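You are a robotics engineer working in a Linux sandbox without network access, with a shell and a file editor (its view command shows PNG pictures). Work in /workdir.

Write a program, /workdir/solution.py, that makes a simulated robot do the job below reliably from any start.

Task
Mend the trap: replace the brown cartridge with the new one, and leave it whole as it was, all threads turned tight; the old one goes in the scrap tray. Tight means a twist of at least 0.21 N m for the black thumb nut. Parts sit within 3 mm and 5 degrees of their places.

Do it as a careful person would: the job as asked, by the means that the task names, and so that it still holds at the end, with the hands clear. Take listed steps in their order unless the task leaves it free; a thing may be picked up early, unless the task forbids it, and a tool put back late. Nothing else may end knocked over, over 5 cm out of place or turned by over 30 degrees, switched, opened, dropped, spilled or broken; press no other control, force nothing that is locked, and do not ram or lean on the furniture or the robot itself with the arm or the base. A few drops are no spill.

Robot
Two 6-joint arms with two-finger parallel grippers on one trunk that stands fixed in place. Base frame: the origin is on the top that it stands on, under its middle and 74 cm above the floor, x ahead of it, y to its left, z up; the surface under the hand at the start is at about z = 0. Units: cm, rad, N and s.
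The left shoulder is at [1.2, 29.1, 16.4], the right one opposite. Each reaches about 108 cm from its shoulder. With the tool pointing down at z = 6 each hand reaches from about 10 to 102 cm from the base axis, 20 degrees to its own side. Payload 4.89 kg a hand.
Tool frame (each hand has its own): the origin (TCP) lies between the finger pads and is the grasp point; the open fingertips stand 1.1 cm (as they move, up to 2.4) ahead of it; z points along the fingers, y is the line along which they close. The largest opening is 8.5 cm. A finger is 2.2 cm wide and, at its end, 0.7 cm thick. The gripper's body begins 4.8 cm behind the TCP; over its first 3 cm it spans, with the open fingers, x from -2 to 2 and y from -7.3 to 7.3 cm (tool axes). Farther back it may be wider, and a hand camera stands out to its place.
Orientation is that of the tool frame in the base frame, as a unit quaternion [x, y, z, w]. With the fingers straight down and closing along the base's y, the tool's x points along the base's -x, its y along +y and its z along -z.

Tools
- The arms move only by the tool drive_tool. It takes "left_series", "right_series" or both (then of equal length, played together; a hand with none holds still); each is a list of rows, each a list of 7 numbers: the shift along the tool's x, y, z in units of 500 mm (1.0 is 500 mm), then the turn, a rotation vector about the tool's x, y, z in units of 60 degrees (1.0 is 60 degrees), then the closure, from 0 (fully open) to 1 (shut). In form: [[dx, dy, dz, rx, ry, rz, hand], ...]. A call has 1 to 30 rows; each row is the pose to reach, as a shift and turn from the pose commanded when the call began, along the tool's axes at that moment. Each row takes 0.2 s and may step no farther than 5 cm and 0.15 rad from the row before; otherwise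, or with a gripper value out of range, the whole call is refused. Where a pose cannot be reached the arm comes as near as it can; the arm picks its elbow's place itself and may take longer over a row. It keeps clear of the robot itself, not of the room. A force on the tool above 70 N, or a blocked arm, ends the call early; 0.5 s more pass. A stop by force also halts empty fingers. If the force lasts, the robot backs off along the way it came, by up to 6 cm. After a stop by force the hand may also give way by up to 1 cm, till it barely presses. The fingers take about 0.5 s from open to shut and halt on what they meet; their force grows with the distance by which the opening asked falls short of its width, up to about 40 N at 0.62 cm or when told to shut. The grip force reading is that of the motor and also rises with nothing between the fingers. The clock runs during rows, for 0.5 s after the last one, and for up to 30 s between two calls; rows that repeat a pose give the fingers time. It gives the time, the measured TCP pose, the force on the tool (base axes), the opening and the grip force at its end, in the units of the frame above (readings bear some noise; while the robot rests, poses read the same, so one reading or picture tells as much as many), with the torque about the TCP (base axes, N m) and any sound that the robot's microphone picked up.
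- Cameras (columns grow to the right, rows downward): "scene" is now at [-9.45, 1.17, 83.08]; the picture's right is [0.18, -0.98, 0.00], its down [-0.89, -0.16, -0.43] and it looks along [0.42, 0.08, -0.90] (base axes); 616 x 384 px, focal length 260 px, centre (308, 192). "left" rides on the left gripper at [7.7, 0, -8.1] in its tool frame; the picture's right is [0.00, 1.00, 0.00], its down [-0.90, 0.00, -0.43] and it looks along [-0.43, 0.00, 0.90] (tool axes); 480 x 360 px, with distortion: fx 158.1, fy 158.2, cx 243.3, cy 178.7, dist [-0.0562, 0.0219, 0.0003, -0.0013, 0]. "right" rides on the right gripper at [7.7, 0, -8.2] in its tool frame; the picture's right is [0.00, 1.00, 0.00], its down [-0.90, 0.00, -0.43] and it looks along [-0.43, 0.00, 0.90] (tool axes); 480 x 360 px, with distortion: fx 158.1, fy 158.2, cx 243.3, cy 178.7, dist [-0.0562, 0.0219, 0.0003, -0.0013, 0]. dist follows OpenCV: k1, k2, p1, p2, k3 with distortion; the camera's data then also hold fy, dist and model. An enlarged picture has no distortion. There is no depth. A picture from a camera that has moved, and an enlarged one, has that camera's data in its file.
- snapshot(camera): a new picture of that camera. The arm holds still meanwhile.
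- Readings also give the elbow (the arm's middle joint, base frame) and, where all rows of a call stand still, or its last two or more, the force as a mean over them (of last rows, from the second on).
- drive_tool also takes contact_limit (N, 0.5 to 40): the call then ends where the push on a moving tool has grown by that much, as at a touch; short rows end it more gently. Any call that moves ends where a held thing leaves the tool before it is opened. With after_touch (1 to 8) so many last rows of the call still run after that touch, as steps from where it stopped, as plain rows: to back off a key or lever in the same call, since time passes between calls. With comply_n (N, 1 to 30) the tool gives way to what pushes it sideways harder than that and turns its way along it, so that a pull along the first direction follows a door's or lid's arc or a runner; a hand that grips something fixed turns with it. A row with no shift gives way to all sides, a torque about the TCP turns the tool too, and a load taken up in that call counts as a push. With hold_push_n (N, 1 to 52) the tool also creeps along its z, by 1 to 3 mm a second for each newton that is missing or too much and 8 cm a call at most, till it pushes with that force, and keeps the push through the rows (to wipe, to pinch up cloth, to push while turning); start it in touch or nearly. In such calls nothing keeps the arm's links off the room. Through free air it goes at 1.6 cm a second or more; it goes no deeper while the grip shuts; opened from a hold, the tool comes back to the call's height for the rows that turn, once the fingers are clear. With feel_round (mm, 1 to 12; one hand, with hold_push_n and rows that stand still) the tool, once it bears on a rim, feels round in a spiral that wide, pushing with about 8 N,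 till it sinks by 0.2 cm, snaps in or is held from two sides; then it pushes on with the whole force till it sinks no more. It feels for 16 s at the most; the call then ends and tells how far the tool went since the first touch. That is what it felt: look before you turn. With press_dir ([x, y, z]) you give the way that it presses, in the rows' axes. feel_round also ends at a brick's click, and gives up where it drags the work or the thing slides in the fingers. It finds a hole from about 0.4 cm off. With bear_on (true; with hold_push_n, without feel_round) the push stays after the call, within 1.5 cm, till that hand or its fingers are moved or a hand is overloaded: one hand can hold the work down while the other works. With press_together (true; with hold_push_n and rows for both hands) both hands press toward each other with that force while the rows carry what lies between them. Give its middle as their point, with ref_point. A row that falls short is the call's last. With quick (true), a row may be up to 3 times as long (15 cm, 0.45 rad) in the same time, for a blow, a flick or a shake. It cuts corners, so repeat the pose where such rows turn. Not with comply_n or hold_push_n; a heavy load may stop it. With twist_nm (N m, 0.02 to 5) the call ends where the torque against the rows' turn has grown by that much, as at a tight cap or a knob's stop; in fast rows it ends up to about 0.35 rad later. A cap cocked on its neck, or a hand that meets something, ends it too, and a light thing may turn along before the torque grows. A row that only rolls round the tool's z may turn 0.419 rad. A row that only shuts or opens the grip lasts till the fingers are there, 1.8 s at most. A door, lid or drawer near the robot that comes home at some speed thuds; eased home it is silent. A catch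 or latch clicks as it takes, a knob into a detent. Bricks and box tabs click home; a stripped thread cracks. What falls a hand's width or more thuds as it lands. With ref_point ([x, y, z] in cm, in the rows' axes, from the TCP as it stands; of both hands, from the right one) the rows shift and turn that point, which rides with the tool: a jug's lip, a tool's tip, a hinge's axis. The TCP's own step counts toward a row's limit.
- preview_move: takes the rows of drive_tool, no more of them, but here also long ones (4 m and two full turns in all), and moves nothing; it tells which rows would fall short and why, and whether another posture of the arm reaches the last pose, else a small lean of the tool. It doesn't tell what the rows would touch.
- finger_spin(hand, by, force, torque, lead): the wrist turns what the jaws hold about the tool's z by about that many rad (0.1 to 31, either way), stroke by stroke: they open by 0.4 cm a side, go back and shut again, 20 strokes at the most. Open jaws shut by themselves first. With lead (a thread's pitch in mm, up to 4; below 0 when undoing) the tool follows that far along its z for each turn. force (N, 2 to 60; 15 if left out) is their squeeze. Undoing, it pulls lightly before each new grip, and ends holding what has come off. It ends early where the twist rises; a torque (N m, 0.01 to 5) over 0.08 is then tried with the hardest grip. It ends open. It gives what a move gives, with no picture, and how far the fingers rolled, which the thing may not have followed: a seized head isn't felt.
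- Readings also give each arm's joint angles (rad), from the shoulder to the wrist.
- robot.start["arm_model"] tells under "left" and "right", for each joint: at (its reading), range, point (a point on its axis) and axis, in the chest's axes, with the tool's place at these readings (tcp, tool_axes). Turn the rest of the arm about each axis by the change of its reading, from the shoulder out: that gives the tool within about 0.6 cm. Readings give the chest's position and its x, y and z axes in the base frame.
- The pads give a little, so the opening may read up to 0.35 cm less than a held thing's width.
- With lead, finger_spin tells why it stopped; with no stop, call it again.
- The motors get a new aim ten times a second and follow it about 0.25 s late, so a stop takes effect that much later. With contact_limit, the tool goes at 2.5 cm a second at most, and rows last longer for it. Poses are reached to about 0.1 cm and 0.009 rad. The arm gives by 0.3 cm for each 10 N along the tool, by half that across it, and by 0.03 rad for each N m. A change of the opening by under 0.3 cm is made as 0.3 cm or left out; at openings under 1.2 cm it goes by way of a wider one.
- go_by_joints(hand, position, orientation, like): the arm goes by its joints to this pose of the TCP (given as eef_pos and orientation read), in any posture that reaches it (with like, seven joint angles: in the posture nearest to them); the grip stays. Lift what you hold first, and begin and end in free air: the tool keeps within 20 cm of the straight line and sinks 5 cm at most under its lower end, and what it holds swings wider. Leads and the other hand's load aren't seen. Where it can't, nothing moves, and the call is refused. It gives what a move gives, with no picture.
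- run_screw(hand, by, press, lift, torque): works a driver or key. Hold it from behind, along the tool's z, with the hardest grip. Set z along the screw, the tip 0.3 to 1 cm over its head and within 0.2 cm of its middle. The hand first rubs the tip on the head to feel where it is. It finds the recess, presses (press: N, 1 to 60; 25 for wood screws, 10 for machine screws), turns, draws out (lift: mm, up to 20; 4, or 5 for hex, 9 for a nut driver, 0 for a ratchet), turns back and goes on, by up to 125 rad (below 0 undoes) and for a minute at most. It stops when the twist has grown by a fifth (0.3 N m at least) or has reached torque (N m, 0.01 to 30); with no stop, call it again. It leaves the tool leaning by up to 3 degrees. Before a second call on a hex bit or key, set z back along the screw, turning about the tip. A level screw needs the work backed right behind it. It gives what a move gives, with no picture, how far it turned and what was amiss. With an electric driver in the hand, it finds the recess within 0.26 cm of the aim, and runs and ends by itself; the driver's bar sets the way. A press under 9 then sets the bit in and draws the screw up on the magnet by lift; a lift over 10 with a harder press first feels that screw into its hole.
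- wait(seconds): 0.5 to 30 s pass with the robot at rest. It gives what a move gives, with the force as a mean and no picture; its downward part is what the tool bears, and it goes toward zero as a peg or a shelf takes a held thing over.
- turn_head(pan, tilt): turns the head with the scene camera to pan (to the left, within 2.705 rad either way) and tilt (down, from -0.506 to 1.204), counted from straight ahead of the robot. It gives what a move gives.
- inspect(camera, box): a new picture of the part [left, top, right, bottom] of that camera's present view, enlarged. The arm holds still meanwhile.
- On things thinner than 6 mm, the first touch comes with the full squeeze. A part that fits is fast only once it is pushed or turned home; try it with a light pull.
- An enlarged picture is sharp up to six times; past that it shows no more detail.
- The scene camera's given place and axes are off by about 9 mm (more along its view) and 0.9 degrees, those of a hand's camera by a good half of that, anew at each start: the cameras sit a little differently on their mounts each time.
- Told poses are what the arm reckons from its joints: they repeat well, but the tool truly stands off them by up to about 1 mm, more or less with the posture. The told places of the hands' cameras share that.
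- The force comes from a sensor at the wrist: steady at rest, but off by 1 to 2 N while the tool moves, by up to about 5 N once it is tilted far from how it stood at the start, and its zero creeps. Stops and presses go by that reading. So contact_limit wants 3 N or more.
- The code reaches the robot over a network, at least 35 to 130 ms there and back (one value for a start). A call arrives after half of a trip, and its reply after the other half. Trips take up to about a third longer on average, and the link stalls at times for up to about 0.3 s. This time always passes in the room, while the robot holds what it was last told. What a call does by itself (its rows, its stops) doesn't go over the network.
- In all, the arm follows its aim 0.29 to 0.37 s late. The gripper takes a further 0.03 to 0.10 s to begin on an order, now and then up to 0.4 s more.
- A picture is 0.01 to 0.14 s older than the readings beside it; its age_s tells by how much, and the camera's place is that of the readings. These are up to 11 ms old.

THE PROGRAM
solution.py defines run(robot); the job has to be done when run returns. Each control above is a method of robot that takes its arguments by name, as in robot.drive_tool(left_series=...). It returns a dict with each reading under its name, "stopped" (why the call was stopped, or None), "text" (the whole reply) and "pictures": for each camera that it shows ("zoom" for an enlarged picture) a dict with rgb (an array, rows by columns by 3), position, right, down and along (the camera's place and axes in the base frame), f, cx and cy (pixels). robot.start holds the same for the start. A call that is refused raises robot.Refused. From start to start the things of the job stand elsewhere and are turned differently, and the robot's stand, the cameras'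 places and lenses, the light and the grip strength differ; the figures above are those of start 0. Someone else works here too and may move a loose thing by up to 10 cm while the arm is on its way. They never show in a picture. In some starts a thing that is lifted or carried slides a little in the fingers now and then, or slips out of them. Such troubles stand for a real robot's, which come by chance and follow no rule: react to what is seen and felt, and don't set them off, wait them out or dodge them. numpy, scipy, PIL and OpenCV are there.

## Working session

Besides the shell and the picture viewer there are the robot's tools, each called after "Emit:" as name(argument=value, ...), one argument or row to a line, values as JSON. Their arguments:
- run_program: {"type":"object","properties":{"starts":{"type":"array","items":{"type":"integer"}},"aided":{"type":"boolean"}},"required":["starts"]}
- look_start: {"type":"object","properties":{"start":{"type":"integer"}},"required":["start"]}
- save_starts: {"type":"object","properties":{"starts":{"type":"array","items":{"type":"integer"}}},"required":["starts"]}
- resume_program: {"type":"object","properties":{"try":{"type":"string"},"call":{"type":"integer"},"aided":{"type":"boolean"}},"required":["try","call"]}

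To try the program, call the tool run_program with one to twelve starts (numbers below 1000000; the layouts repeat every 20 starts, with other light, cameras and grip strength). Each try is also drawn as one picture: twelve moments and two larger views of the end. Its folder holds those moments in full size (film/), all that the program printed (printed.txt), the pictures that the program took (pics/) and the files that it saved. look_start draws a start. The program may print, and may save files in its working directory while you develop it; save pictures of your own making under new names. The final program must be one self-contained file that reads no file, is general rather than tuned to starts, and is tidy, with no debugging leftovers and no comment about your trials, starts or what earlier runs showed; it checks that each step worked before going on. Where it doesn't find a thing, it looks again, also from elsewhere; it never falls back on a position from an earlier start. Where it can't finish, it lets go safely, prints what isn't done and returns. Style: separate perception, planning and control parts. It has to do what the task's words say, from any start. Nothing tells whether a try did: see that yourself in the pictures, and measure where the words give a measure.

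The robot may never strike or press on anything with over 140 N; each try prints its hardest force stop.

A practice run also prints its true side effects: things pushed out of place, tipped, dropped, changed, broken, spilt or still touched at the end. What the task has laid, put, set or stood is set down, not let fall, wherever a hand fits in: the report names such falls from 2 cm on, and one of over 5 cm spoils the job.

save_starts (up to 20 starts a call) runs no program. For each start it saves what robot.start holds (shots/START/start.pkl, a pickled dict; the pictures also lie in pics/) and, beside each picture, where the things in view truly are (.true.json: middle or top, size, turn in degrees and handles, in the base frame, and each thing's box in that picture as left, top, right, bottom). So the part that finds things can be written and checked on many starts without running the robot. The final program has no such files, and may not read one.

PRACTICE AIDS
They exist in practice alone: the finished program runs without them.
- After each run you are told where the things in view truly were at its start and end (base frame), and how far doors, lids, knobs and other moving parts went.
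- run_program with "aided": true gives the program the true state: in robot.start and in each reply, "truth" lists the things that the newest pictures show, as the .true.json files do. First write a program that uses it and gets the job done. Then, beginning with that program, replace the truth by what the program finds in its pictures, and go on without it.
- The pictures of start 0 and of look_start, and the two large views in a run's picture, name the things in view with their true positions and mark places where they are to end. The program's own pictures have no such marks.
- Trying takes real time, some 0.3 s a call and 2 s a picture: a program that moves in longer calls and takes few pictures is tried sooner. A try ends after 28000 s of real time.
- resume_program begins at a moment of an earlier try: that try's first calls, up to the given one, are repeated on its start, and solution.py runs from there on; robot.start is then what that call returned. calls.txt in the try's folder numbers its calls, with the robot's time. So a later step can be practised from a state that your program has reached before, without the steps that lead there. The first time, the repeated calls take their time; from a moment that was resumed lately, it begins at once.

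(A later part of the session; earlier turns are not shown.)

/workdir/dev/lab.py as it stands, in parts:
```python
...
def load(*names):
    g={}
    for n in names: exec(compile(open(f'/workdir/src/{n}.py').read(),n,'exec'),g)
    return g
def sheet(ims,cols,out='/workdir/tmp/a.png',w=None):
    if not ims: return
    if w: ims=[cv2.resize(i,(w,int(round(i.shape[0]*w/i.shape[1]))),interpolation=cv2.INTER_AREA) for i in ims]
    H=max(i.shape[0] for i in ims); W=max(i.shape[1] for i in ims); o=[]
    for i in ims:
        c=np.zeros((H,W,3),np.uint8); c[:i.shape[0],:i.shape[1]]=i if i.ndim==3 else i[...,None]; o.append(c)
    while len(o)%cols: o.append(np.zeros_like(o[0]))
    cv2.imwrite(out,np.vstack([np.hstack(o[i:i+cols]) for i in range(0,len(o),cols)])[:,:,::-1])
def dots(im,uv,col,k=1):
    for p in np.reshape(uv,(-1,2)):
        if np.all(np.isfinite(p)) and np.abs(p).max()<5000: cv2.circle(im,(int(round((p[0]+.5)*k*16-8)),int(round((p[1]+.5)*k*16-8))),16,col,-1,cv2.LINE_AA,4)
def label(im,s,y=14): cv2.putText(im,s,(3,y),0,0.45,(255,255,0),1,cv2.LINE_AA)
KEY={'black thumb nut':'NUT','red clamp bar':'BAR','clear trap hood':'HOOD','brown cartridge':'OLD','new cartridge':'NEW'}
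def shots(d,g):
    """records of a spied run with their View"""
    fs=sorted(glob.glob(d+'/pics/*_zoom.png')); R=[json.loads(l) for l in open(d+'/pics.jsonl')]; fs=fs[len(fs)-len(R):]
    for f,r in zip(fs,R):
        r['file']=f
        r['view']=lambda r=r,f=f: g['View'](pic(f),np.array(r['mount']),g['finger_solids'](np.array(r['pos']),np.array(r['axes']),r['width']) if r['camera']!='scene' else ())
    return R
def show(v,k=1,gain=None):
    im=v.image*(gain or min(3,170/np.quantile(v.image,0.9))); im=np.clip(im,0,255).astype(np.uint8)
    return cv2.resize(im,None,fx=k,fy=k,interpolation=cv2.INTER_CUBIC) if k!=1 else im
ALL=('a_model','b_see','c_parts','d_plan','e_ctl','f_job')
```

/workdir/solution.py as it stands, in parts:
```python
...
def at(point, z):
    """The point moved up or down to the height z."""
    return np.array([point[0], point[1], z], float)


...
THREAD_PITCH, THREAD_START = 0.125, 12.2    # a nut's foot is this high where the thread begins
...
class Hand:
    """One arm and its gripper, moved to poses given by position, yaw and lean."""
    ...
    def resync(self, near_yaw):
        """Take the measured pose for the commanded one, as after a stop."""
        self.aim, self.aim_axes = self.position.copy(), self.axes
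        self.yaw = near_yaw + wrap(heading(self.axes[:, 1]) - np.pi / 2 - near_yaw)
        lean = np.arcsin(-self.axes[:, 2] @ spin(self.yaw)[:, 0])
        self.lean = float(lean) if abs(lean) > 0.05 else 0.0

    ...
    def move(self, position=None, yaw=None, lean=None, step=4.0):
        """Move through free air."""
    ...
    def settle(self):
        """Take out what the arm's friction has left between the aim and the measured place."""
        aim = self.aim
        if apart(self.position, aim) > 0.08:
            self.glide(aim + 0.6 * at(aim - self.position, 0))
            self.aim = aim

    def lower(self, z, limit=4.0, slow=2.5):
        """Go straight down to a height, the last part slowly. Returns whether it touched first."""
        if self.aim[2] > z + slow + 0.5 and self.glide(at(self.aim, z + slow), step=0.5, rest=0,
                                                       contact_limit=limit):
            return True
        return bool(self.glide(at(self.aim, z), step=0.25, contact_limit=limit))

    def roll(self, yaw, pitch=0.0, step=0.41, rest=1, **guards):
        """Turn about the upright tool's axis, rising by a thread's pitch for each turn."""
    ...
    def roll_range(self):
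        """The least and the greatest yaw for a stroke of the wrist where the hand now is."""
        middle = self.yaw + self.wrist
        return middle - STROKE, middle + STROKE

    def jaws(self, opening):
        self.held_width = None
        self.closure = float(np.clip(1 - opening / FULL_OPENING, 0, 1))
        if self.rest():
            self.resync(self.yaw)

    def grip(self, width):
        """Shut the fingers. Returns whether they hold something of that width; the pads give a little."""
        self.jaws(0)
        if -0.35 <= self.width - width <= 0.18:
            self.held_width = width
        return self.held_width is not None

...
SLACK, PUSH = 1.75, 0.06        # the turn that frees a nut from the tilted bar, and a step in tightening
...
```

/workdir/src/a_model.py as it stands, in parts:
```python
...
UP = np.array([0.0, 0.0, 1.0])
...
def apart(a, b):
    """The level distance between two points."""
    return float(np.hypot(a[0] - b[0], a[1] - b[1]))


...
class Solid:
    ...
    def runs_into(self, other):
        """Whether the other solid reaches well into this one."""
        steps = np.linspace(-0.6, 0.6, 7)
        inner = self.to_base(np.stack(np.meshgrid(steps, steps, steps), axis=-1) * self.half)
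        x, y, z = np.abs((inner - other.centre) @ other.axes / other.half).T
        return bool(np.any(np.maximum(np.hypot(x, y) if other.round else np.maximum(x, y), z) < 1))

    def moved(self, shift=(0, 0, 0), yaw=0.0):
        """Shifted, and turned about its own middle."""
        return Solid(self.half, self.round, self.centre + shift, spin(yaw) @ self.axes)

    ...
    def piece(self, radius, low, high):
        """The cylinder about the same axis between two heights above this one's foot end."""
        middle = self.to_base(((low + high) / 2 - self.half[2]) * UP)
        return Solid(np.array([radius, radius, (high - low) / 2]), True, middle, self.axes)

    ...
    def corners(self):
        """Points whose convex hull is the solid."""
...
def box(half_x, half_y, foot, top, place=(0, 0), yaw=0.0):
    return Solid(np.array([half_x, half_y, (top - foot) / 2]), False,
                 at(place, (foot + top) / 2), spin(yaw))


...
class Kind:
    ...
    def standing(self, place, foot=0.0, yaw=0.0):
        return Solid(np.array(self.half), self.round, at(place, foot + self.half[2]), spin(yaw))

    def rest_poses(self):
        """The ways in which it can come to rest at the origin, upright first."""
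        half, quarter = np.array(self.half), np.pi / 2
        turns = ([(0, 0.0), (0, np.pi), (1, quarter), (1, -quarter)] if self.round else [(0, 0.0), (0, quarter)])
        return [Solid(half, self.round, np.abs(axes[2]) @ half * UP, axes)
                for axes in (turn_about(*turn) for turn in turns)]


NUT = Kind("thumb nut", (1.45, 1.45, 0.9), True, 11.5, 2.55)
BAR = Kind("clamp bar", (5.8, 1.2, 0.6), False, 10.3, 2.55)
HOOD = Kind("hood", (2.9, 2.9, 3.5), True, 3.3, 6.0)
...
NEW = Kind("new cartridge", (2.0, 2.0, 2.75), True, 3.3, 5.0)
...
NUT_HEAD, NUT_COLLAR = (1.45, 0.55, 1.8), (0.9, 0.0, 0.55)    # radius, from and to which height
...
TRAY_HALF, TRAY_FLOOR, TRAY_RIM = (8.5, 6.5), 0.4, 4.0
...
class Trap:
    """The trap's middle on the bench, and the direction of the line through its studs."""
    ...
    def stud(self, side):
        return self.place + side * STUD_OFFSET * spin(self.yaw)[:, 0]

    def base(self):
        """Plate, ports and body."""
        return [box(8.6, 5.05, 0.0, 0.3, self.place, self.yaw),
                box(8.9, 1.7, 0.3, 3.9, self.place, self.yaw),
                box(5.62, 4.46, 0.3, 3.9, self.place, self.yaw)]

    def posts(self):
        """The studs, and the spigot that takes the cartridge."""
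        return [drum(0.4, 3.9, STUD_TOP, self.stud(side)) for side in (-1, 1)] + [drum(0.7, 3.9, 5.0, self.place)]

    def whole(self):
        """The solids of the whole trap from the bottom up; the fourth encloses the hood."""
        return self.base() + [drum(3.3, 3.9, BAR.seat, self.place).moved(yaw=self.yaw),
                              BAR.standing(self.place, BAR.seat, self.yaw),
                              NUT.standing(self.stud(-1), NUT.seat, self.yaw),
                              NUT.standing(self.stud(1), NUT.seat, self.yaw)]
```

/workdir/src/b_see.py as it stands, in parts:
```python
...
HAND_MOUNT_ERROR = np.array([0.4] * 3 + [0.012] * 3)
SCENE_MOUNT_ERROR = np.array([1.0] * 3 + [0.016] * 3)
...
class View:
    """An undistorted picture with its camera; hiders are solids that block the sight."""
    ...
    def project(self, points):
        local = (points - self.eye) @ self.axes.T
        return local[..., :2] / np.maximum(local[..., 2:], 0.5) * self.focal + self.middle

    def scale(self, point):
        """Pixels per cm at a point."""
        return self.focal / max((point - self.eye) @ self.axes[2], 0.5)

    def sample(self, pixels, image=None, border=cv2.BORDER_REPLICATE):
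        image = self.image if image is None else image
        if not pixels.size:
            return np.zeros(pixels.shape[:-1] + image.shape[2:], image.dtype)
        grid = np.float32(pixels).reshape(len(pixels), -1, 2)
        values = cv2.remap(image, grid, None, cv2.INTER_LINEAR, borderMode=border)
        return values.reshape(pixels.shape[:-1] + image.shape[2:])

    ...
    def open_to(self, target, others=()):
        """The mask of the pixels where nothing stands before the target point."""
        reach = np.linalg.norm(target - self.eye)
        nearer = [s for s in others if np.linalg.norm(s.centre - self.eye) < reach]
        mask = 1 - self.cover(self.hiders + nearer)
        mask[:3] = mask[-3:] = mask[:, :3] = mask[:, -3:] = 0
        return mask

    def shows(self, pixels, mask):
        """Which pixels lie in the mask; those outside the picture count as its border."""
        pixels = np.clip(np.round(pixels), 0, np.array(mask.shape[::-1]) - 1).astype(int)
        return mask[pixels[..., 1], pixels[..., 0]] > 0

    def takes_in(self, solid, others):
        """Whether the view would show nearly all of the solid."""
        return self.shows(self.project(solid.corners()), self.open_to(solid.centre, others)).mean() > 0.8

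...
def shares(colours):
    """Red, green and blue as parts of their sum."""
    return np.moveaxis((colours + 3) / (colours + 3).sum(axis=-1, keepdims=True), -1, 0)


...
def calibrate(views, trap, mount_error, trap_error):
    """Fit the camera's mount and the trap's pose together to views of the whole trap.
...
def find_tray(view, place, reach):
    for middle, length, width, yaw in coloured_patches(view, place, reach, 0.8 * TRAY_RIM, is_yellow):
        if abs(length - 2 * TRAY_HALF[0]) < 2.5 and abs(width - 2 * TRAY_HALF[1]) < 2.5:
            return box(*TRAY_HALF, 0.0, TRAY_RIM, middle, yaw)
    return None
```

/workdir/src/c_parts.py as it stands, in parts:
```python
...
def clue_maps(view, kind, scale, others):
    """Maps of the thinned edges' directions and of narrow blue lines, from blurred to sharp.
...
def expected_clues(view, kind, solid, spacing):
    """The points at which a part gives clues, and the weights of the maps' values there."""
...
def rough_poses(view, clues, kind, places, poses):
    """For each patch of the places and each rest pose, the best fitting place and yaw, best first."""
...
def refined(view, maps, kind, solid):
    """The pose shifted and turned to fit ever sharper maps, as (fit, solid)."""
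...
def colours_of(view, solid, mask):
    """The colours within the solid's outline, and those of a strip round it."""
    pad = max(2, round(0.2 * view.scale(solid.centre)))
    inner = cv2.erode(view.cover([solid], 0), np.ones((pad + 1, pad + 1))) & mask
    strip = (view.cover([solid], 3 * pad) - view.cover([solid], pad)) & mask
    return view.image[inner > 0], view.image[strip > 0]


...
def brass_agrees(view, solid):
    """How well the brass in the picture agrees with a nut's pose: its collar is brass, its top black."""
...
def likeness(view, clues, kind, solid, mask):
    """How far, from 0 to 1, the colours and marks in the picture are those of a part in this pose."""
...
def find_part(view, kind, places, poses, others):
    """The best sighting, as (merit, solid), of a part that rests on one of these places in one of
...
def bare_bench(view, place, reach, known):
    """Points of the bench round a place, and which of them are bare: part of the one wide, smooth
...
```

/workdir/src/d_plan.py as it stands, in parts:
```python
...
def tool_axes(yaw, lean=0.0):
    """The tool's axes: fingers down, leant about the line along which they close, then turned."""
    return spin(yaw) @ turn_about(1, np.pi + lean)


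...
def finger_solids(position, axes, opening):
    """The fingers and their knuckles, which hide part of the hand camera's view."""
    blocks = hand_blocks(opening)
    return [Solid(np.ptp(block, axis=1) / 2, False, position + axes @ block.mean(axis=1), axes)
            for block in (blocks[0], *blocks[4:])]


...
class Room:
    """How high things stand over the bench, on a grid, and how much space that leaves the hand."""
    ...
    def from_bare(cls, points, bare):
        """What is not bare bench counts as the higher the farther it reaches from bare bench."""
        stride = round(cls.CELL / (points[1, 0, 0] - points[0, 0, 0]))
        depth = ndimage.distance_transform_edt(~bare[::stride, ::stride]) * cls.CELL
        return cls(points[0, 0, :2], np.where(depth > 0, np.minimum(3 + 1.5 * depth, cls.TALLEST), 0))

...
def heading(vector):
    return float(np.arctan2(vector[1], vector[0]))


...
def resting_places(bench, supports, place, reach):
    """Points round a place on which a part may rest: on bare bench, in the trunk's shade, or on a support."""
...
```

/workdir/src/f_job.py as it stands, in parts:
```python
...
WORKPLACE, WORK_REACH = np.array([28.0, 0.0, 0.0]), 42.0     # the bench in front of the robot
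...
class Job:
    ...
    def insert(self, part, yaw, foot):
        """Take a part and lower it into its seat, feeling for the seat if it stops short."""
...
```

```bash
cd /workdir && cat > tmp/r86.py <<'E'
import sys; sys.path.insert(0,'dev'); from lab import *
g=load(*ALL); globals().update({k:v for k,v in g.items() if not k.startswith('__')})
D='runs/033_start86/pics/'
p0=pic(D+'000_right'); A0=tool_axes(0.0)
CA=np.array([p0[k] for k in('right','down','along')])@A0
EYE=np.array([7.7,0,-8.2])
def hv(n,mount=np.zeros(6),w=8.5):
    p=pic(D+f'{n:03d}_zoom'); C=np.array([p[k] for k in('right','down','along')])
    axes=C.T@CA; pos=np.array(p['position'])-axes@EYE
    return View(p,mount,finger_solids(pos,axes,w))
views=[hv(n) for n in (13,16,20,23,27,30)]
mount,trap,share=calibrate(views,Trap(np.array([28.5,-5,0.]),np.pi/2),HAND_MOUNT_ERROR,[.7,.7,.03])
others=trap.base()+trap.posts()+[k.standing(trap.place,k.seat,trap.yaw) for k in (NEW,HOOD,BAR)]+[NUT.standing(trap.stud(1),12.0)]
if __name__=='__main__':
    print(mount,trap,share)
    ims=[]
    for n,w in ((381,0),(387,4.6),(390,4.6),(398,4.6),(404,4.6),(407,4.6),(491,4.6)):
        v=hv(n,mount,w)
        for reach in (1.5,):
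            places=resting_places(None,trap.base(),np.array([22.3,-6.1,0]),reach)
            places=places[v.shows(v.project(places+.9*UP),v.open_to(v.eye))]
            maps=clue_maps(v,NUT,v.scale(np.median(places,axis=0)+.9*UP),others)
            gs=[s for s in rough_poses(v,maps[0],NUT,places,NUT.rest_poses()) if not any(s.runs_into(o) for o in others)]
            im=show(v); best=None
            for s in gs[:24]:
                fit,s=refined(v,maps,NUT,s); mask=v.open_to(s.centre,others)
                ins,ar=colours_of(v,s.piece(*NUT_HEAD),mask)
                lk=likeness(v,maps[1],NUT,s,mask)
                print(n,np.round(s.centre,2),np.round(s.axes[:,2],2),'fit %.2f like %.2f'%(fit,lk),len(ins),len(ar),'br %.2f'%(np.median(ins.mean(1))/np.median(ar.mean(1))) if min(len(ins),len(ar)) else '', 'brass %.2f'%brass_agrees(v,s), np.round(np.quantile(shares(ins),.5,axis=1),2) if len(ins) else '')
                if best is None or fit>best[0]: best=(fit,s)
            dots(im,v.project(best[1].piece(*NUT_HEAD).corners()),(0,255,0)); label(im,str(n)); ims.append(im)
    sheet(ims,4)
E
python3 tmp/r86.py
```

```text
[ 0.0254529   0.18633295 -0.76317218 -0.00142568 -0.00135012 -0.00104283] Trap(place=array([28.4699465 , -4.91523345,  0.        ]), yaw=np.float64(1.57205682910947)) 0.967828418230563
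381 [22.86 -6.12  1.45] [-0.98  0.17  0.  ] fit 0.51 like 0.50 358 349 br 0.35 brass 0.00 [0.33 0.33 0.34]
381 [22.3  -6.04  1.45] [ 0.99 -0.16  0.  ] fit 0.51 like 0.89 367 355 br 0.35 brass 0.77 [0.33 0.33 0.34]
381 [22.75 -6.07  0.9 ] [0. 0. 1.] fit 0.32 like 0.97 582 332 br 0.38 brass 0.94 [0.33 0.33 0.34]
381 [22.73 -5.98  0.9 ] [ 0. -0. -1.] fit 0.32 like 0.53 572 323 br 0.38 brass 0.06 [0.33 0.33 0.34]
387 [22.88 -6.1   0.9 ] [0. 0. 1.] fit 0.38 like 0.95 940 588 br 0.42 brass 0.91 [0.32 0.34 0.35]
387 [23.05 -6.03  0.9 ] [ 0. -0. -1.] fit 0.36 like 0.52 920 587 br 0.43 brass 0.03 [0.32 0.34 0.35]
387 [22.75 -6.1   1.45] [-0.99  0.15  0.  ] fit 0.38 like 0.53 706 543 br 0.45 brass 0.07 [0.32 0.33 0.34]
387 [22.75 -6.1   1.45] [-0.99  0.15  0.  ] fit 0.38 like 0.53 706 543 br 0.45 brass 0.06 [0.32 0.33 0.34]
390 [22.83 -6.14  0.9 ] [ 0. -0. -1.] fit 0.31 like 0.64 8468 6270 br 0.53 brass 0.27 [0.34 0.34 0.33]
390 [22.54 -6.07  0.9 ] [0. 0. 1.] fit 0.32 like 0.83 9060 6428 br 0.52 brass 0.65 [0.34 0.34 0.33]
390 [22.92 -6.12  1.45] [-0.99  0.17  0.  ] fit 0.29 like 0.56 7457 7207 br 0.54 brass 0.12 [0.33 0.34 0.33]
390 [22.35 -6.02  1.45] [ 0.99 -0.11  0.  ] fit 0.28 like 0.97 7463 7226 br 0.53 brass 0.94 [0.33 0.34 0.33]
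398 [22.82 -6.12  1.45] [-0.98  0.18  0.  ] fit 0.55 like 0.50 377 273 br 0.36 brass 0.00 [0.32 0.33 0.35]
398 [22.82 -6.12  1.45] [-0.98  0.19  0.  ] fit 0.55 like 0.50 377 273 br 0.36 brass 0.00 [0.32 0.33 0.35]
398 [22.67 -6.07  0.9 ] [0. 0. 1.] fit 0.38 like 0.98 466 297 br 0.37 brass 0.96 [0.33 0.33 0.34]
398 [22.56 -5.98  0.9 ] [ 0. -0. -1.] fit 0.38 like 0.53 467 293 br 0.37 brass 0.07 [0.33 0.33 0.34]
404 [22.92 -6.05  0.9 ] [0. 0. 1.] fit 0.34 like 0.96 946 589 br 0.42 brass 0.91 [0.32 0.34 0.35]
404 [23.08 -6.05  0.9 ] [ 0. -0. -1.] fit 0.33 like 0.52 912 585 br 0.43 brass 0.03 [0.32 0.34 0.35]
404 [22.78 -6.1   1.45] [-0.99  0.15  0.  ] fit 0.38 like 0.54 706 546 br 0.44 brass 0.07 [0.32 0.34 0.34]
404 [22.22 -6.03  1.45] [ 0.99 -0.15  0.  ] fit 0.38 like 0.88 704 544 br 0.44 brass 0.75 [0.32 0.34 0.34]
407 [22.83 -6.17  0.9 ] [ 0. -0. -1.] fit 0.28 like 0.63 8360 6254 br 0.54 brass 0.26 [0.34 0.34 0.33]
407 [22.84 -6.15  0.9 ] [0. 0. 1.] fit 0.28 like 0.89 8820 6369 br 0.53 brass 0.77 [0.33 0.34 0.33]
407 [22.66 -6.03  1.45] [-0.99  0.17  0.  ] fit 0.28 like 0.52 7359 7183 br 0.51 brass 0.05 [0.34 0.34 0.33]
407 [22.1  -5.95  1.45] [ 0.99 -0.17  0.  ] fit 0.27 like 0.87 7452 7234 br 0.51 brass 0.75 [0.34 0.34 0.33]
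491 [22.9 -6.2  0.9] [ 0. -0. -1.] fit 0.30 like 0.63 8253 6218 br 0.52 brass 0.25 [0.34 0.34 0.33]
491 [22.82 -6.12  0.9 ] [0. 0. 1.] fit 0.29 like 0.87 8808 6355 br 0.52 brass 0.74 [0.33 0.34 0.33]
491 [22.68 -6.06  1.45] [-0.98  0.22  0.  ] fit 0.28 like 0.53 7366 7187 br 0.50 brass 0.06 [0.34 0.34 0.33]
491 [21.96 -5.67  1.45] [ 0.81 -0.59  0.  ] fit 0.28 like 0.71 6890 7138 br 0.52 brass 0.41 [0.35 0.34 0.31]
```

```bash
cd /workdir && cat dev/measure.py; echo ------; cat tmp/fd.py; echo -----; cat tmp/f6.py; echo ----; cat dev/slips2.py; ls runs | sed 's/_start.*//' | uniq -c | tr '\n' ' '; tail -3 runs/033_start90/calls.txt
```

```text
def _yaws(self):
    r = self.robot.r.inspect(camera='right', box=[0, 0, 480, 360])
    n = {int(x['centre'][1] > self.trap.place[1]): x['yaw'] for x in r.get('truth', []) if x['name'] == 'black thumb nut'}
    return [n.get(0), n.get(1)]
def _after(name):
    f = getattr(Job, name)
    def g(self, *a):
        r = f(self, *a); _say('YAWS', name, *[x.side if isinstance(x, Part) else round(x, 2) for x in a], _yaws(self)); return r
    setattr(Job, name, g)
for _n in ('snug', 'level', 'draw_up', 'fasten'): _after(_n)
_check = Job.check
def _check2(self):
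    _check(self); h = self.hand; out = []
    self.travel(self.trap.place, self.trap_yaw() - np.pi / 2, OVERVIEW); h.robot.wait(seconds=30); out.append(_yaws(self))
    for nut in self.nuts:
        h.jaws(NUT.opening); T = []
        for k in range(9):
            self.turn_nut(nut, PUSH, step=0.6 * PUSH, rest=0); T.append(round(-100 * h.twist))
            if T[-1] > 32: break
        out.append(T)
    _say('TORQUES', out); print(out)
Job.check = _check2
------
import sys,time; sys.path.insert(0,'dev')
from lab import *
g=load(*ALL); globals().update(g)
def cases(runs, every=1):
    n=0
    for d in runs:
        R=shots(d,g); seen=set()
        for r in R:
            if r['camera']=='scene' or not r['trap']: continue
            trap=Trap(at(r['trap'],0),r['trap'][2])
            for t in r['truth']:
                k=KEY.get(t['name']); c=np.array(t['centre'])
                if not k or not 0<c[2]<4 or apart(c,trap.place)<5 or t['tilt'] not in (0,90,180) or apart(c,r['pos'])>16: continue
                key=(k,tuple(np.round(c)),tuple(np.round(np.array(r['eye'])/2)))
                if key in seen: continue
                seen.add(key); n+=1
                if n%every==0 or t['tilt']: yield d,r,trap,g[k],t,c
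def others(r,trap,t):
    o=trap.base()+trap.posts()
    for u in r['truth']:
        k=KEY.get(u['name'])
        if k and u is not t and u['centre'][2]>0: o.append(g[k].standing(u['centre'],u['centre'][2]-g[k].half[2],np.radians(u['yaw'])))
    return o
RUNS=sorted(glob.glob('runs/01[57]_start*'))
def tile(v,c,kind,poses,text,N=250,S=None):
    p=v.project(c); s=v.scale(c)*(S or {NUT:2.8,HOOD:6.5,BAR:7.5}.get(kind,5))
    M=np.array([[2*s/N,0,p[0]-s],[0,2*s/N,p[1]-s]]); im=cv2.warpAffine(show(v,gain=220/np.quantile(v.image,0.9)),M,(N,N),flags=cv2.WARP_INVERSE_MAP|cv2.INTER_CUBIC)
    for so,col in zip(poses,[(255,0,255),(0,255,0)]): dots(im,(v.project(expected_clues(v,kind,so,0.6)[0])-p+s)*N/(2*s),col)
    label(im,text); return im
-----
exec(open('tmp/fd.py').read())
A=[]
for d,r,trap,kind,t,c in cases(RUNS,3):
    if kind is not NEW or r['pos'][2]>15 or apart(c,r['pos'])>2: continue
    v=r['view'](); m,s=find_part(v,kind,at(c,0)+level_grid(1.5,0.3),kind.rest_poses(),others(r,trap,t))
    eye=(v.eye-s.centre)@s.axes; seen=np.arccos(2/np.hypot(*eye[:2]))
    a,z=np.meshgrid(np.arctan2(eye[1],eye[0])+np.linspace(-0.7,0.7,60)*seen,np.linspace(-0.7,0.7,12))
    log=np.log(v.sample(v.project(s.to_base(np.stack([np.cos(a),np.sin(a),z],-1)*s.half))).mean(-1)+12); st=(log-ndimage.gaussian_filter1d(log,4,axis=1))
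    A.append([abs((st*np.exp(1j*N*a)).mean()) for N in range(16,36)])
print(16+np.argmax(A,axis=1), np.round(np.max(A,axis=1),3))
----

_glide = Hand.glide
def _glide2(self, position=None, yaw=None, lean=None, *a, **k):
    J = _spy.job; part = J.carried if hasattr(J, 'parts') else None
    if not hasattr(J, 'rng') and part:
        J.rng = np.random.default_rng(int(abs(J.robot.start['pictures']['scene']['rgb'][::7, ::7].astype(float).sum())) % 100000)
        J.left_cm = {J.parts[i]: J.rng.uniform(2, 32 if i > 3 else 64) for i in J.rng.choice(6, 2, replace=False)}
    if part and self.held_width and position is not None and part in J.left_cm and 'hold_push_n' not in k:
        d = np.linalg.norm(position - self.aim)
        if d > J.left_cm[part] and d > 1.5:
            f = max(J.left_cm.pop(part), 0.1) / d
            stopped = _glide(self, self.aim + f * (position - self.aim), self.yaw + f * ((self.yaw if yaw is None else yaw) - self.yaw), self.lean + f * ((self.lean if lean is None else lean) - self.lean), *a, **k)
            if stopped: return stopped
            _say('DROP', part.kind.name, np.round(self.aim, 1)); self.jaws(self.width + 1.0); self.jaws(0)
            raise Slipped(f'injected {part.kind.name[:5]} z{self.aim[2]:.0f}')
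        J.left_cm[part] -= d
    return _glide(self, position, yaw, lean, *a, **k)
Hand.glide = _glide2
      1 002       1 003       1 004       1 005       1 006       1 007       1 008       1 009      12 010       2 011       2 012       2 013       1 014      12 015       1 016      12 017       6 018       5 019       8 020       8 021      12 022      12 023       1 024       1 025       1 026       1 027      12 028       1 029       6 030       6 031      12 032      12 033 717 1288.0 s drive_tool
718 1288.0 s inspect
719 1289.8 s drive_tool
```

```bash
cd /workdir && cp solution.py tmp/sol_033.py && cat > dev/gauge.py <<'E'

def run(robot):
    h = Hand(robot, 'right'); h.resync(0.0)
    def nuts():
        r = robot.inspect(camera='right', box=[0, 0, 480, 360])
        return sorted([(x['centre'], x['yaw']) for x in r.get('truth', []) if x['name'] == 'black thumb nut'], key=lambda n: n[0][1])
    robot.wait(seconds=20)
    h.move(np.array([26.0, 0.0, 30.0]), 0.0)
    N = nuts(); print(N); out = []
    for c, _ in N:
        h.jaws(NUT.opening); h.move(at(c, h.aim[2])); h.move(None, float(np.mean(h.roll_range())) - 0.5); h.move(at(c, 19.0)); h.settle()
        h.lower(NUT.seat + NUT.hang, limit=5, slow=0); h.grip(NUT.width + 0.05); T = []
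        for k in range(12):
            h.roll(h.yaw + PUSH, THREAD_PITCH, step=0.6 * PUSH, rest=0); T.append(round(-100 * h.twist))
            if T[-1] > 32: break
        out.append(T); h.jaws(NUT.opening); h.move(at(c, 19.0))
    h.move(np.array([26.0, 0.0, 30.0])); h.move(None, 0.0)
    print('undo twist (N cm)', out, nuts())
E
cat tmp/sol_033.py dev/gauge.py > solution.py; python3 -m py_compile solution.py
```

```text
(no output)
```

Emit:
resume_program(
  try="033_start90",
  call=719,
  aided=true,
)

```text
start 90: the program ran to its end; ended at 1349 s after 30 calls; force stops 0; side effects: none; picture: runs/034_start90/film.png
truly, at the start (base frame, cm): new cartridge middle [26.2, -15.5, 2.8], turned 112.0 degrees; clear trap hood middle [23.5, 0.0, 6.8], turned -90.0 degrees; red clamp bar middle [23.5, 0.0, 10.9], turned -90.0 degrees; black thumb nut middle [23.5, 4.4, 12.4], turned -90.0 degrees; black thumb nut middle [23.5, -4.4, 12.4], turned -90.0 degrees; brown cartridge middle [23.5, 0.0, 6.1], turned -90.0 degrees; scrap tray top [25.5, 24.0, 0.4], turned -90.0 degrees; leaflet middle [51.8, 2.8, 13.3], turned -96.0 degrees; cream stem knob middle [38.5, -25.0, 2.8], turned 90.0 degrees; cream stem knob middle [38.5, -31.0, 2.8], turned 90.0 degrees; cream stem knob middle [31.9, -25.0, 2.8], turned -90.0 degrees; cream stem knob middle [31.9, -31.0, 2.8], turned -90.0 degrees; fittings board middle [28.5, -28.0, 1.5], turned -90.0 degrees; centring ring middle [27.9, -25.0, 1.8], turned -90.0 degrees; centring ring middle [27.9, -31.0, 1.8], turned -90.0 degrees; scrap tray middle [25.5, 24.0, 2.0], turned -90.0 degrees
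truly, at the end (base frame, cm): new cartridge middle [23.5, 0.0, 6.1], turned -112.0 degrees; clear trap hood middle [23.5, 0.0, 6.8], turned -90.0 degrees; red clamp bar middle [23.5, 0.0, 10.9], turned -90.0 degrees; black thumb nut middle [23.5, 4.4, 12.4], turned -95.0 degrees; black thumb nut middle [23.5, -4.4, 12.4], turned 31.0 degrees; brown cartridge middle [25.4, 24.0, 3.2], turned -91.0 degrees; scrap tray top [25.5, 24.0, 0.4], turned -90.0 degrees; leaflet middle [51.8, 2.8, 13.3], turned -96.0 degrees; cream stem knob middle [31.9, -25.0, 2.8], turned -90.0 degrees; hose nipple middle [23.3, -25.0, 2.6], turned -90.0 degrees; scrap tray middle [25.5, 24.0, 2.0], turned -90.0 degrees; centring ring middle [27.9, -25.0, 1.8], turned -90.0 degrees; knurled union nut middle [18.5, -24.7, 1.9], turned -90.0 degrees; cream stem knob middle [38.5, -25.0, 2.8], turned 90.0 degrees; fittings board middle [28.5, -28.0, 1.5], turned -90.0 degrees; cream stem knob middle [31.9, -31.0, 2.8], turned -90.0 degrees
[([23.5, -4.4, 12.4], 28.0), ([23.5, 4.4, 12.4], -95.0)]
undo twist (N cm) [[35], [16, 31, 10, 38]] [([23.5, -4.4, 12.4], 31.0), ([23.5, 4.4, 12.4], -95.0)]
```

```bash
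cd /workdir; cp tmp/sol_033.py solution.py; grep -H TORQUES runs/0{22,23,28,32}_*/log.txt | cut -c6-150; sed -n 430,719p runs/033_start90/calls.txt | grep -c inspect; ls runs/033_start90/pics | grep png | tr '\n' ' '
```

```text
023_start55/log.txt:TORQUES [[46, 31, 32], [53, 43, 35]]
023_start56/log.txt:TORQUES [[29, 13, 34], [15, 23, 4]]
023_start57/log.txt:TORQUES [[31, 59, 77], [19, 18, 41]]
023_start58/log.txt:TORQUES [[63, 77, 55], [58, 69, 52]]
023_start59/log.txt:TORQUES [[22, 8, 14], [35, 25, 16]]
023_start60/log.txt:TORQUES [[-9, -19, 48], [10, 24, 21]]
023_start61/log.txt:TORQUES [[55, 45, 37], [73, 57, 36]]
023_start62/log.txt:TORQUES [[40, 37, 24], [59, 49, 37]]
023_start63/log.txt:TORQUES [[66, 45, 42], [37, 26, 12]]
023_start64/log.txt:TORQUES [[63, 56, 39], [67, 54, 39]]
023_start65/log.txt:TORQUES [[71, 50, 38], [63, 61, 47]]
023_start66/log.txt:TORQUES [[78, 69, 59], [77, 67, 54]]
028_start55/log.txt:TORQUES [[-89.0, -91.0], [39], [29, 46]]
028_start56/log.txt:TORQUES [[-155.0, -168.0], [39], [29, 33]]
028_start57/log.txt:TORQUES [[-92.0, -91.0], [25, 18, 51], [32, 47]]
028_start59/log.txt:TORQUES [[-83.0, -5.0], [33], [23, 43]]
028_start60/log.txt:TORQUES [[-73.0, -95.0], [29, 45], [29, 45]]
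028_start64/log.txt:TORQUES [[162.0, -93.0], [42], [54]]
028_start67/log.txt:TORQUES [[-89.0, -87.0], [48], [47]]
028_start68/log.txt:TORQUES [[-43.0, -163.0], [42], [43]]
028_start70/log.txt:TORQUES [[170.0, 144.0], [45], [37]]
028_start72/log.txt:TORQUES [[-155.0, -94.0], [46], [51]]
032_start69/log.txt:TORQUES [[-92.0, -92.0], [45], [40]]
032_start71/log.txt:TORQUES [[-91.0, 103.0], [26, 40], [24, 47]]
032_start73/log.txt:TORQUES [[-86.0, -91.0], [43], [34]]
032_start74/log.txt:TORQUES [[-88.0, -91.0], [37], [38]]
032_start75/log.txt:TORQUES [[-81.0, -92.0], [28, 35], [26, 35]]
032_start76/log.txt:TORQUES [[-89.0, -92.0], [39], [39]]
032_start77/log.txt:TORQUES [[-98.0, -86.0], [39], [39]]
032_start78/log.txt:TORQUES [[-88.0, 6.0], [48], [32, 53]]
032_start79/log.txt:TORQUES [[-83.0, -92.0], [46], [47]]
032_start80/log.txt:TORQUES [[149.0, -94.0], [29, 52], [30, 51]]
032_start81/log.txt:TORQUES [[-86.0, -91.0], [18, 41], [32, 52]]
032_start82/log.txt:TORQUES [[-87.0, -80.0], [50], [42]]
2
000_left.png 000_right.png 000_scene.png 007_scene.png 008_zoom.png 014_zoom.png 017_zoom.png 021_zoom.png 024_zoom.png 028_zoom.png 031_zoom.png 036_zoom.png 041_zoom.png 114_zoom.png 179_zoom.png 201_zoom.png 234_zoom.png 245_zoom.png 248_zoom.png 274_zoom.png 278_zoom.png 302_zoom.png 306_zoom.png 341_zoom.png 344_zoom.png 371_zoom.png 375_zoom.png 775_zoom.png 780_zoom.png 
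```

View /workdir/runs/033_start90/film.png

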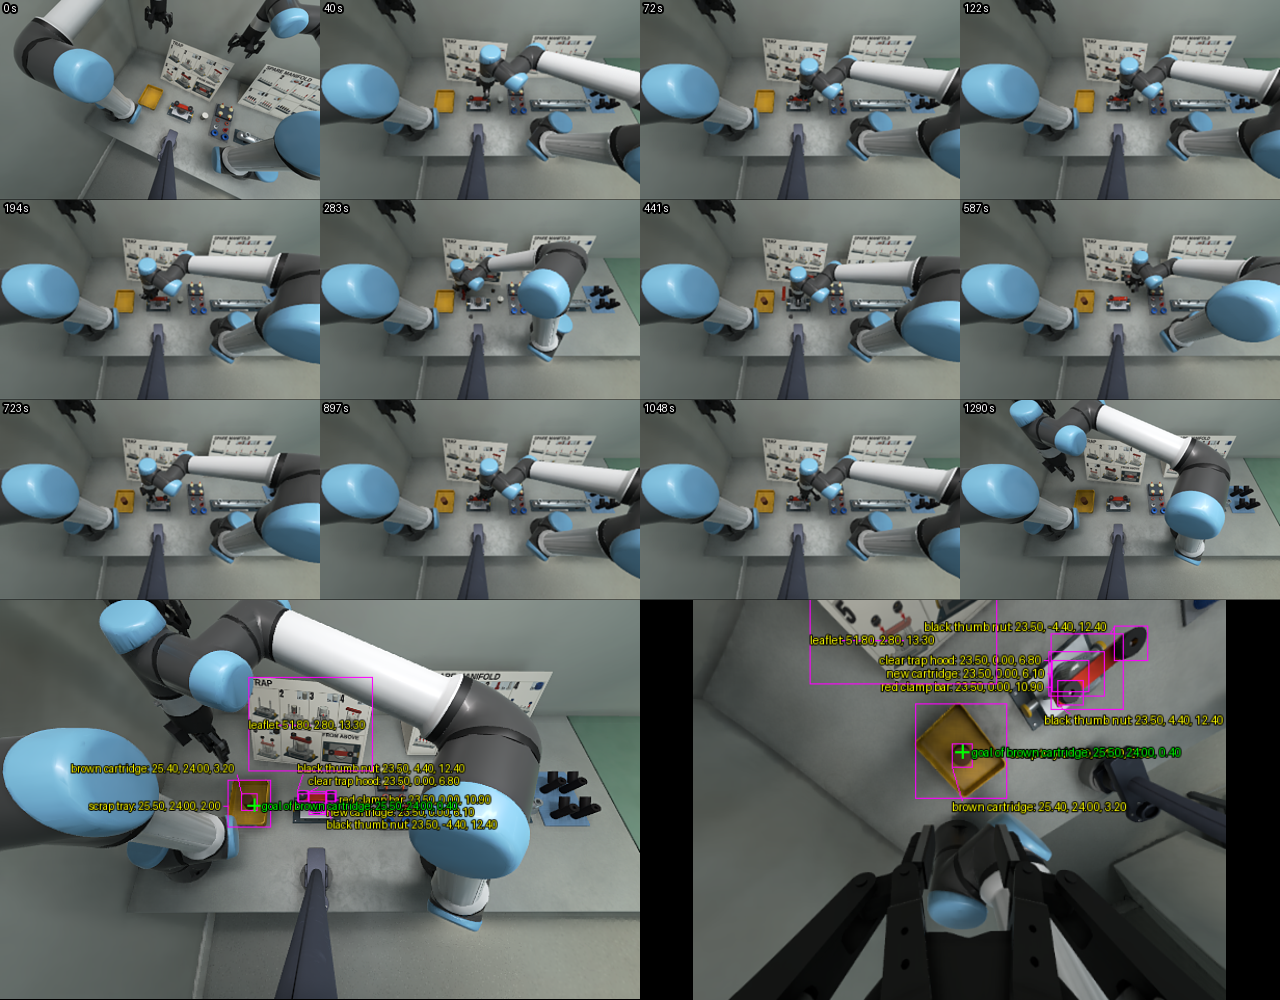

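```bash
cd /workdir && cat > tmp/r86b.py <<'E'
exec(open('tmp/r86.py').read().split("if __name__")[0])
true=[p for p in NUT.rest_poses()][2].moved(np.array([22.3,-6.1,0]),np.radians(-9))
print(true.axes[:,2])
ims=[]
for n,w in ((381,0),(387,4.6),(390,4.6),(407,4.6)):
    v=hv(n,mount,w); c=true.centre; sc=v.scale(c); maps=clue_maps(v,NUT,sc,others)
    p=v.project(c); s=sc*3; N=400; M=np.array([[2*s/N,0,p[0]-s],[0,2*s/N,p[1]-s]])
    W=lambda im: cv2.warpAffine(im,M,(N,N),flags=cv2.WARP_INVERSE_MAP|cv2.INTER_CUBIC)
    a=W(np.uint8(255*(np.clip(v.image/200,0,1))**0.5)); b=a.copy()
    dots(b,(v.project(expected_clues(v,NUT,true,0.25)[0])-p+s)*N/(2*s),(0,255,0))
    m=W(np.uint8(255*np.clip(np.linalg.norm(maps[2][...,:2],axis=-1),0,1)))
    label(a,f'{n} scale {sc:.0f}'); ims+=[a,b,m]
    print(n, v.sample(v.project(np.array([c+1.45*UP,[23.7,-3,.3],[24.04,-3,2],[20,-6,0]]))).round())
sheet(ims,6,w=320)
E
python3 tmp/r86b.py
```

```text
[ 9.87688341e-01 -1.56434465e-01  2.22044605e-16]
381 [[ 67.  64.  66.]
 [ 77.  84.  90.]
 [ 91.  94.  98.]
 [160. 160. 162.]]
387 [[ 34.  34.  36.]
 [ 34.  40.  44.]
 [ 60.  67.  71.]
 [125. 127. 128.]]
390 [[22. 21. 21.]
 [29. 36. 42.]
 [21. 31. 37.]
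 [98. 98. 98.]]
407 [[19. 21. 20.]
 [27. 35. 41.]
 [17. 28. 33.]
 [92. 93. 91.]]
```

View /workdir/tmp/a.png

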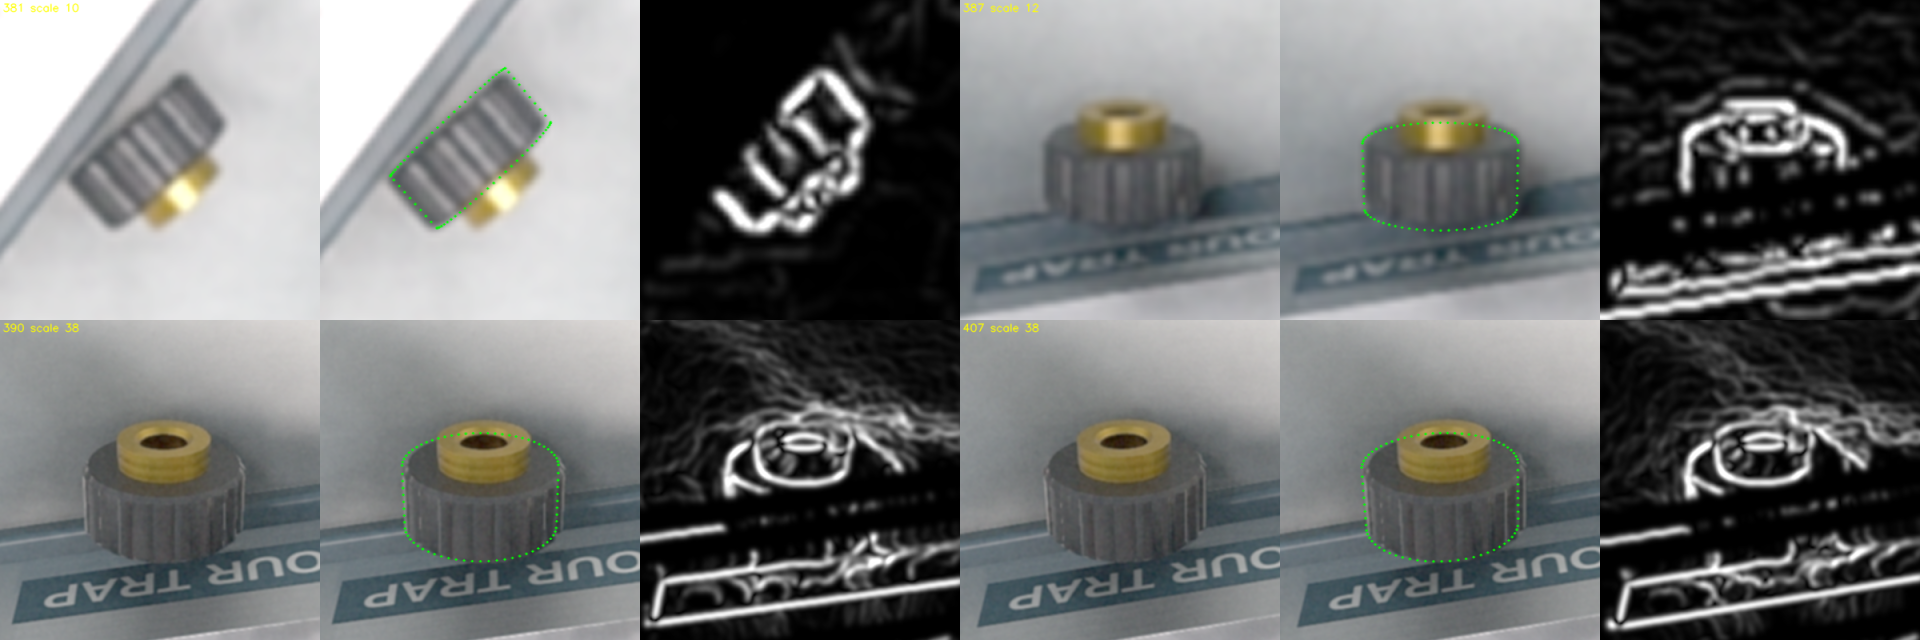

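```bash
cd /workdir && mkdir -p old && cp -r src old/src033 && cat > tmp/reg.py <<'E'
"""reg.py SRC_DIR TAG [kinds] : true-place and search sightings over logged pictures"""
import sys,time,pickle,os; os.environ['OMP_NUM_THREADS']='1'; os.environ['OPENBLAS_NUM_THREADS']='1'; sys.path.insert(0,'dev')
from lab import *
cv2.setNumThreads(1)
SRC=sys.argv[1]; g={}
for n in ALL: exec(compile(open(f'{SRC}/{n}.py').read(),n,'exec'),g)
globals().update({k:v for k,v in g.items() if not k.startswith('__')})
KINDS=sys.argv[3].split(',') if len(sys.argv)>3 else ['NUT']
def solid_of(u):
    k=g[KEY[u['name']]]; c=np.array(u['centre'])
    if u['tilt']<30 or u['tilt']>150: return k.standing(c,c[2]-k.half[2],np.radians(u['yaw']))
    return k.rest_poses()[2 if k.round else 1].moved(at(c,0),np.radians(u['yaw']))
def one(d):
    out=[]
    try: R=shots(d,g)
    except Exception: return out
    T=[r['trap'] for r in R if r['trap']]; S=[r for r in R if r['camera']=='scene']
    if not T or not S: return out
    trap=Trap(at(T[0],0),T[0][2]); sc=S[0]['view'](); calibrate([sc],trap,SCENE_MOUNT_ERROR,[1e-4]*3)
    tray=find_tray(sc,WORKPLACE,WORK_REACH)
    known=trap.whole()+[solid_of(u) for u in S[0]['truth'] if u['name']=='new cartridge']+([tray] if tray else [])
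    bench=Room.from_bare(*bare_bench(sc,WORKPLACE,WORK_REACH,known))
    sup=([box(*TRAY_HALF,0.0,TRAY_FLOOR,tray.centre,heading(tray.axes[:,0]))] if tray else [])+trap.base()
    seen=set(); cnt=0
    for r in R:
        if r['camera']=='scene' or not r['trap']: continue
        U=[u for u in r['truth'] if u['name'] in KEY and u['centre'][2]>0]
        for K in KINDS:
            kind=g[K]; mine=[u for u in U if KEY[u['name']]==K]; v=None
            for t in mine:
                c=np.array(t['centre'])
                if c[2]>6 or apart(c,trap.place)<1.5 or apart(c,r['pos'])>16 or (apart(c,r['pos'])<1 and r['width']<kind.width+0.2): continue
                key=(K,tuple(np.round(c)),tuple(np.round(np.array(r['eye'])/2)))
                if key in seen: continue
                seen.add(key); cnt+=1
                near=apart(c,trap.place)<9+max(kind.half)
                if not(t['tilt']>5 or near or cnt%4==0): continue
                v=v or r['view'](); o=trap.base()+trap.posts()+[solid_of(u) for u in U if u is not t]
                if not v.takes_in(solid_of(t),o): continue
                m,s=find_part(v,kind,resting_places(bench,sup,c,1.5),kind.rest_poses(),o)
                out.append(dict(t='pos',d=d,n=r['n'],K=K,c=c,tilt=t['tilt'],yaw=t['yaw'],near=near,z=r['pos'][2],m=m,err=apart(s.centre,c) if s else 9,ax=s.axes[:,2] if s else np.zeros(3),s=s and s.centre))
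            cnt+=1
            if r['pos'][2]>18 and cnt%(3 if K=='NUT' else 6)==0:      # search with all true ones counted as known
                v=v or r['view'](); o=trap.base()+trap.posts()+[solid_of(u) for u in U]
                P=resting_places(bench,sup,trap.place,15.0)
                for u in mine: P=P[np.linalg.norm(P[:,:2]-u['centre'][:2],axis=1)>3+2*max(kind.half)] if u['centre'][2]<6 else P
                m,s=find_part(v,kind,P,kind.rest_poses(),o)
                out.append(dict(t='neg',d=d,n=r['n'],K=K,m=m,s=s and s.centre,ax=s.axes[:,2] if s else np.zeros(3),trap=trap.place))
    return out
if __name__=='__main__':
    from multiprocessing import Pool
    runs=sorted(d for d in glob.glob('runs/0[12]*')+glob.glob('runs/03[012]*') if os.path.exists(d+'/pics.jsonl') and int(d[5:8])>=17)
    if len(sys.argv)>4: runs=runs[::int(sys.argv[4])]
    t0=time.time()
    with Pool(2) as p: O=sum(p.map(one,runs,1),[])
    pickle.dump(O,open(f'tmp/reg_{sys.argv[2]}.pkl','wb')); print(len(runs),'runs',len(O),'cases',round(time.time()-t0),'s')
E
cat > tmp/regs.py <<'E'
import pickle,sys,numpy as np
for tag in sys.argv[1:]:
    O=pickle.load(open(f'tmp/reg_{tag}.pkl','rb')); print('==',tag)
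    for K in sorted({o['K'] for o in O}):
        P=[o for o in O if o['K']==K and o['t']=='pos']; N=[o for o in O if o['K']==K and o['t']=='neg']
        for name,f in (('upright far',lambda o:o['tilt']<30 and not o['near']),('upright near',lambda o:o['tilt']<30 and o['near']),('lying far',lambda o:30<=o['tilt']<=150 and not o['near']),('lying near',lambda o:30<=o['tilt']<=150 and o['near']),('inverted',lambda o:o['tilt']>150)):
            Q=[o for o in P if f(o)]
            if not Q: continue
            m=np.array([o['m'] for o in Q]); e=np.array([o['err'] for o in Q]); ok=np.array([abs(np.degrees(np.arccos(np.clip(o['ax'][2],-1,1)))-o['tilt'])<45 for o in Q])
            print(f'{K} {name:13s} n={len(Q):3d} miss={np.sum(m<=.4):2d} wrongpose={np.sum(~ok&(m>.4)):2d} merit q0/10/50 {np.round(np.quantile(m,[0,.1,.5]),2)} err q50/90/100 {np.round(np.quantile(e[m>.4],[.5,.9,1]),2) if (m>.4).any() else ""}')
        if N: print(f'{K} false: n={len(N)} top',np.round(sorted([o['m'] for o in N])[::-1][:10],2))
E
timeout 570 python3 tmp/reg.py old/src033 old NUT && python3 tmp/regs.py old
```

```text
94 runs 839 cases 227 s
== old
NUT upright far   n=159 miss=26 wrongpose= 0 merit q0/10/50 [0.  0.  0.8] err q50/90/100 [0.07 0.17 0.24]
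NUT upright near  n= 33 miss= 1 wrongpose= 0 merit q0/10/50 [0.   0.62 0.8 ] err q50/90/100 [0.1  0.14 1.94]
NUT lying far     n= 47 miss= 8 wrongpose= 1 merit q0/10/50 [0.   0.14 0.55] err q50/90/100 [0.07 0.16 0.26]
NUT lying near    n= 13 miss= 1 wrongpose= 0 merit q0/10/50 [0.34 0.45 0.51] err q50/90/100 [0.11 0.15 0.15]
NUT inverted      n= 32 miss= 2 wrongpose= 0 merit q0/10/50 [0.   0.59 0.73] err q50/90/100 [0.07 0.13 0.17]
NUT false: n=555 top [0.88 0.83 0.82 0.8  0.79 0.77 0.77 0.76 0.75 0.68]
```

```bash
cd /workdir && cat > tmp/regv.py <<'E'
import sys,pickle; sys.path.insert(0,'dev'); from lab import *
g=load(*ALL); O=pickle.load(open(f'tmp/reg_{sys.argv[1]}.pkl','rb')); cond=eval('lambda o:'+sys.argv[2]); Q=sorted([o for o in O if cond(o)],key=lambda o:-o['m'])
step=max(1,len(Q)//32+ (len(Q)%32>0)) if len(sys.argv)>3 else 1
ims=[]; C={}
for o in Q[::step][:32]:
    R=C.setdefault(o['d'],shots(o['d'],g)); r=next(r for r in R if r['n']==o['n']); v=r['view']()
    c=o['c'] if o['t']=='pos' else o['s']; p=v.project(c); s=v.scale(c)*{'NUT':4,'BAR':8,'HOOD':7}.get(o['K'],6); N=220; M=np.array([[2*s/N,0,p[0]-s],[0,2*s/N,p[1]-s]])
    im=cv2.warpAffine(np.uint8(255*np.clip(v.image/220,0,1)**0.6),M,(N,N),flags=cv2.WARP_INVERSE_MAP|cv2.INTER_CUBIC)
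    if o['s'] is not None:
        q=(v.project(np.array([o['s'],o['s']+o['ax']]))-p+s)*N/(2*s); cv2.line(im,tuple(np.int32(q[0]).tolist()),tuple(np.int32(q[1]).tolist()),(0,255,0),1); dots(im,q[:1],(255,0,255))
    label(im,f"{o['d'][5:].replace('start','')} #{o['n']} m{o['m']:.2f}"); label(im,f"{np.round(c,1).tolist()} t{o.get('tilt','')}",212); ims.append(im)
print(len(Q)); sheet(ims,8)
E
python3 tmp/regv.py old "o['t']=='pos' and o['m']<0.4" 1; cp tmp/a.png tmp/b.png; python3 tmp/regv.py old "o['t']=='neg' and o['m']>0.25"
```

```text
38
55
```

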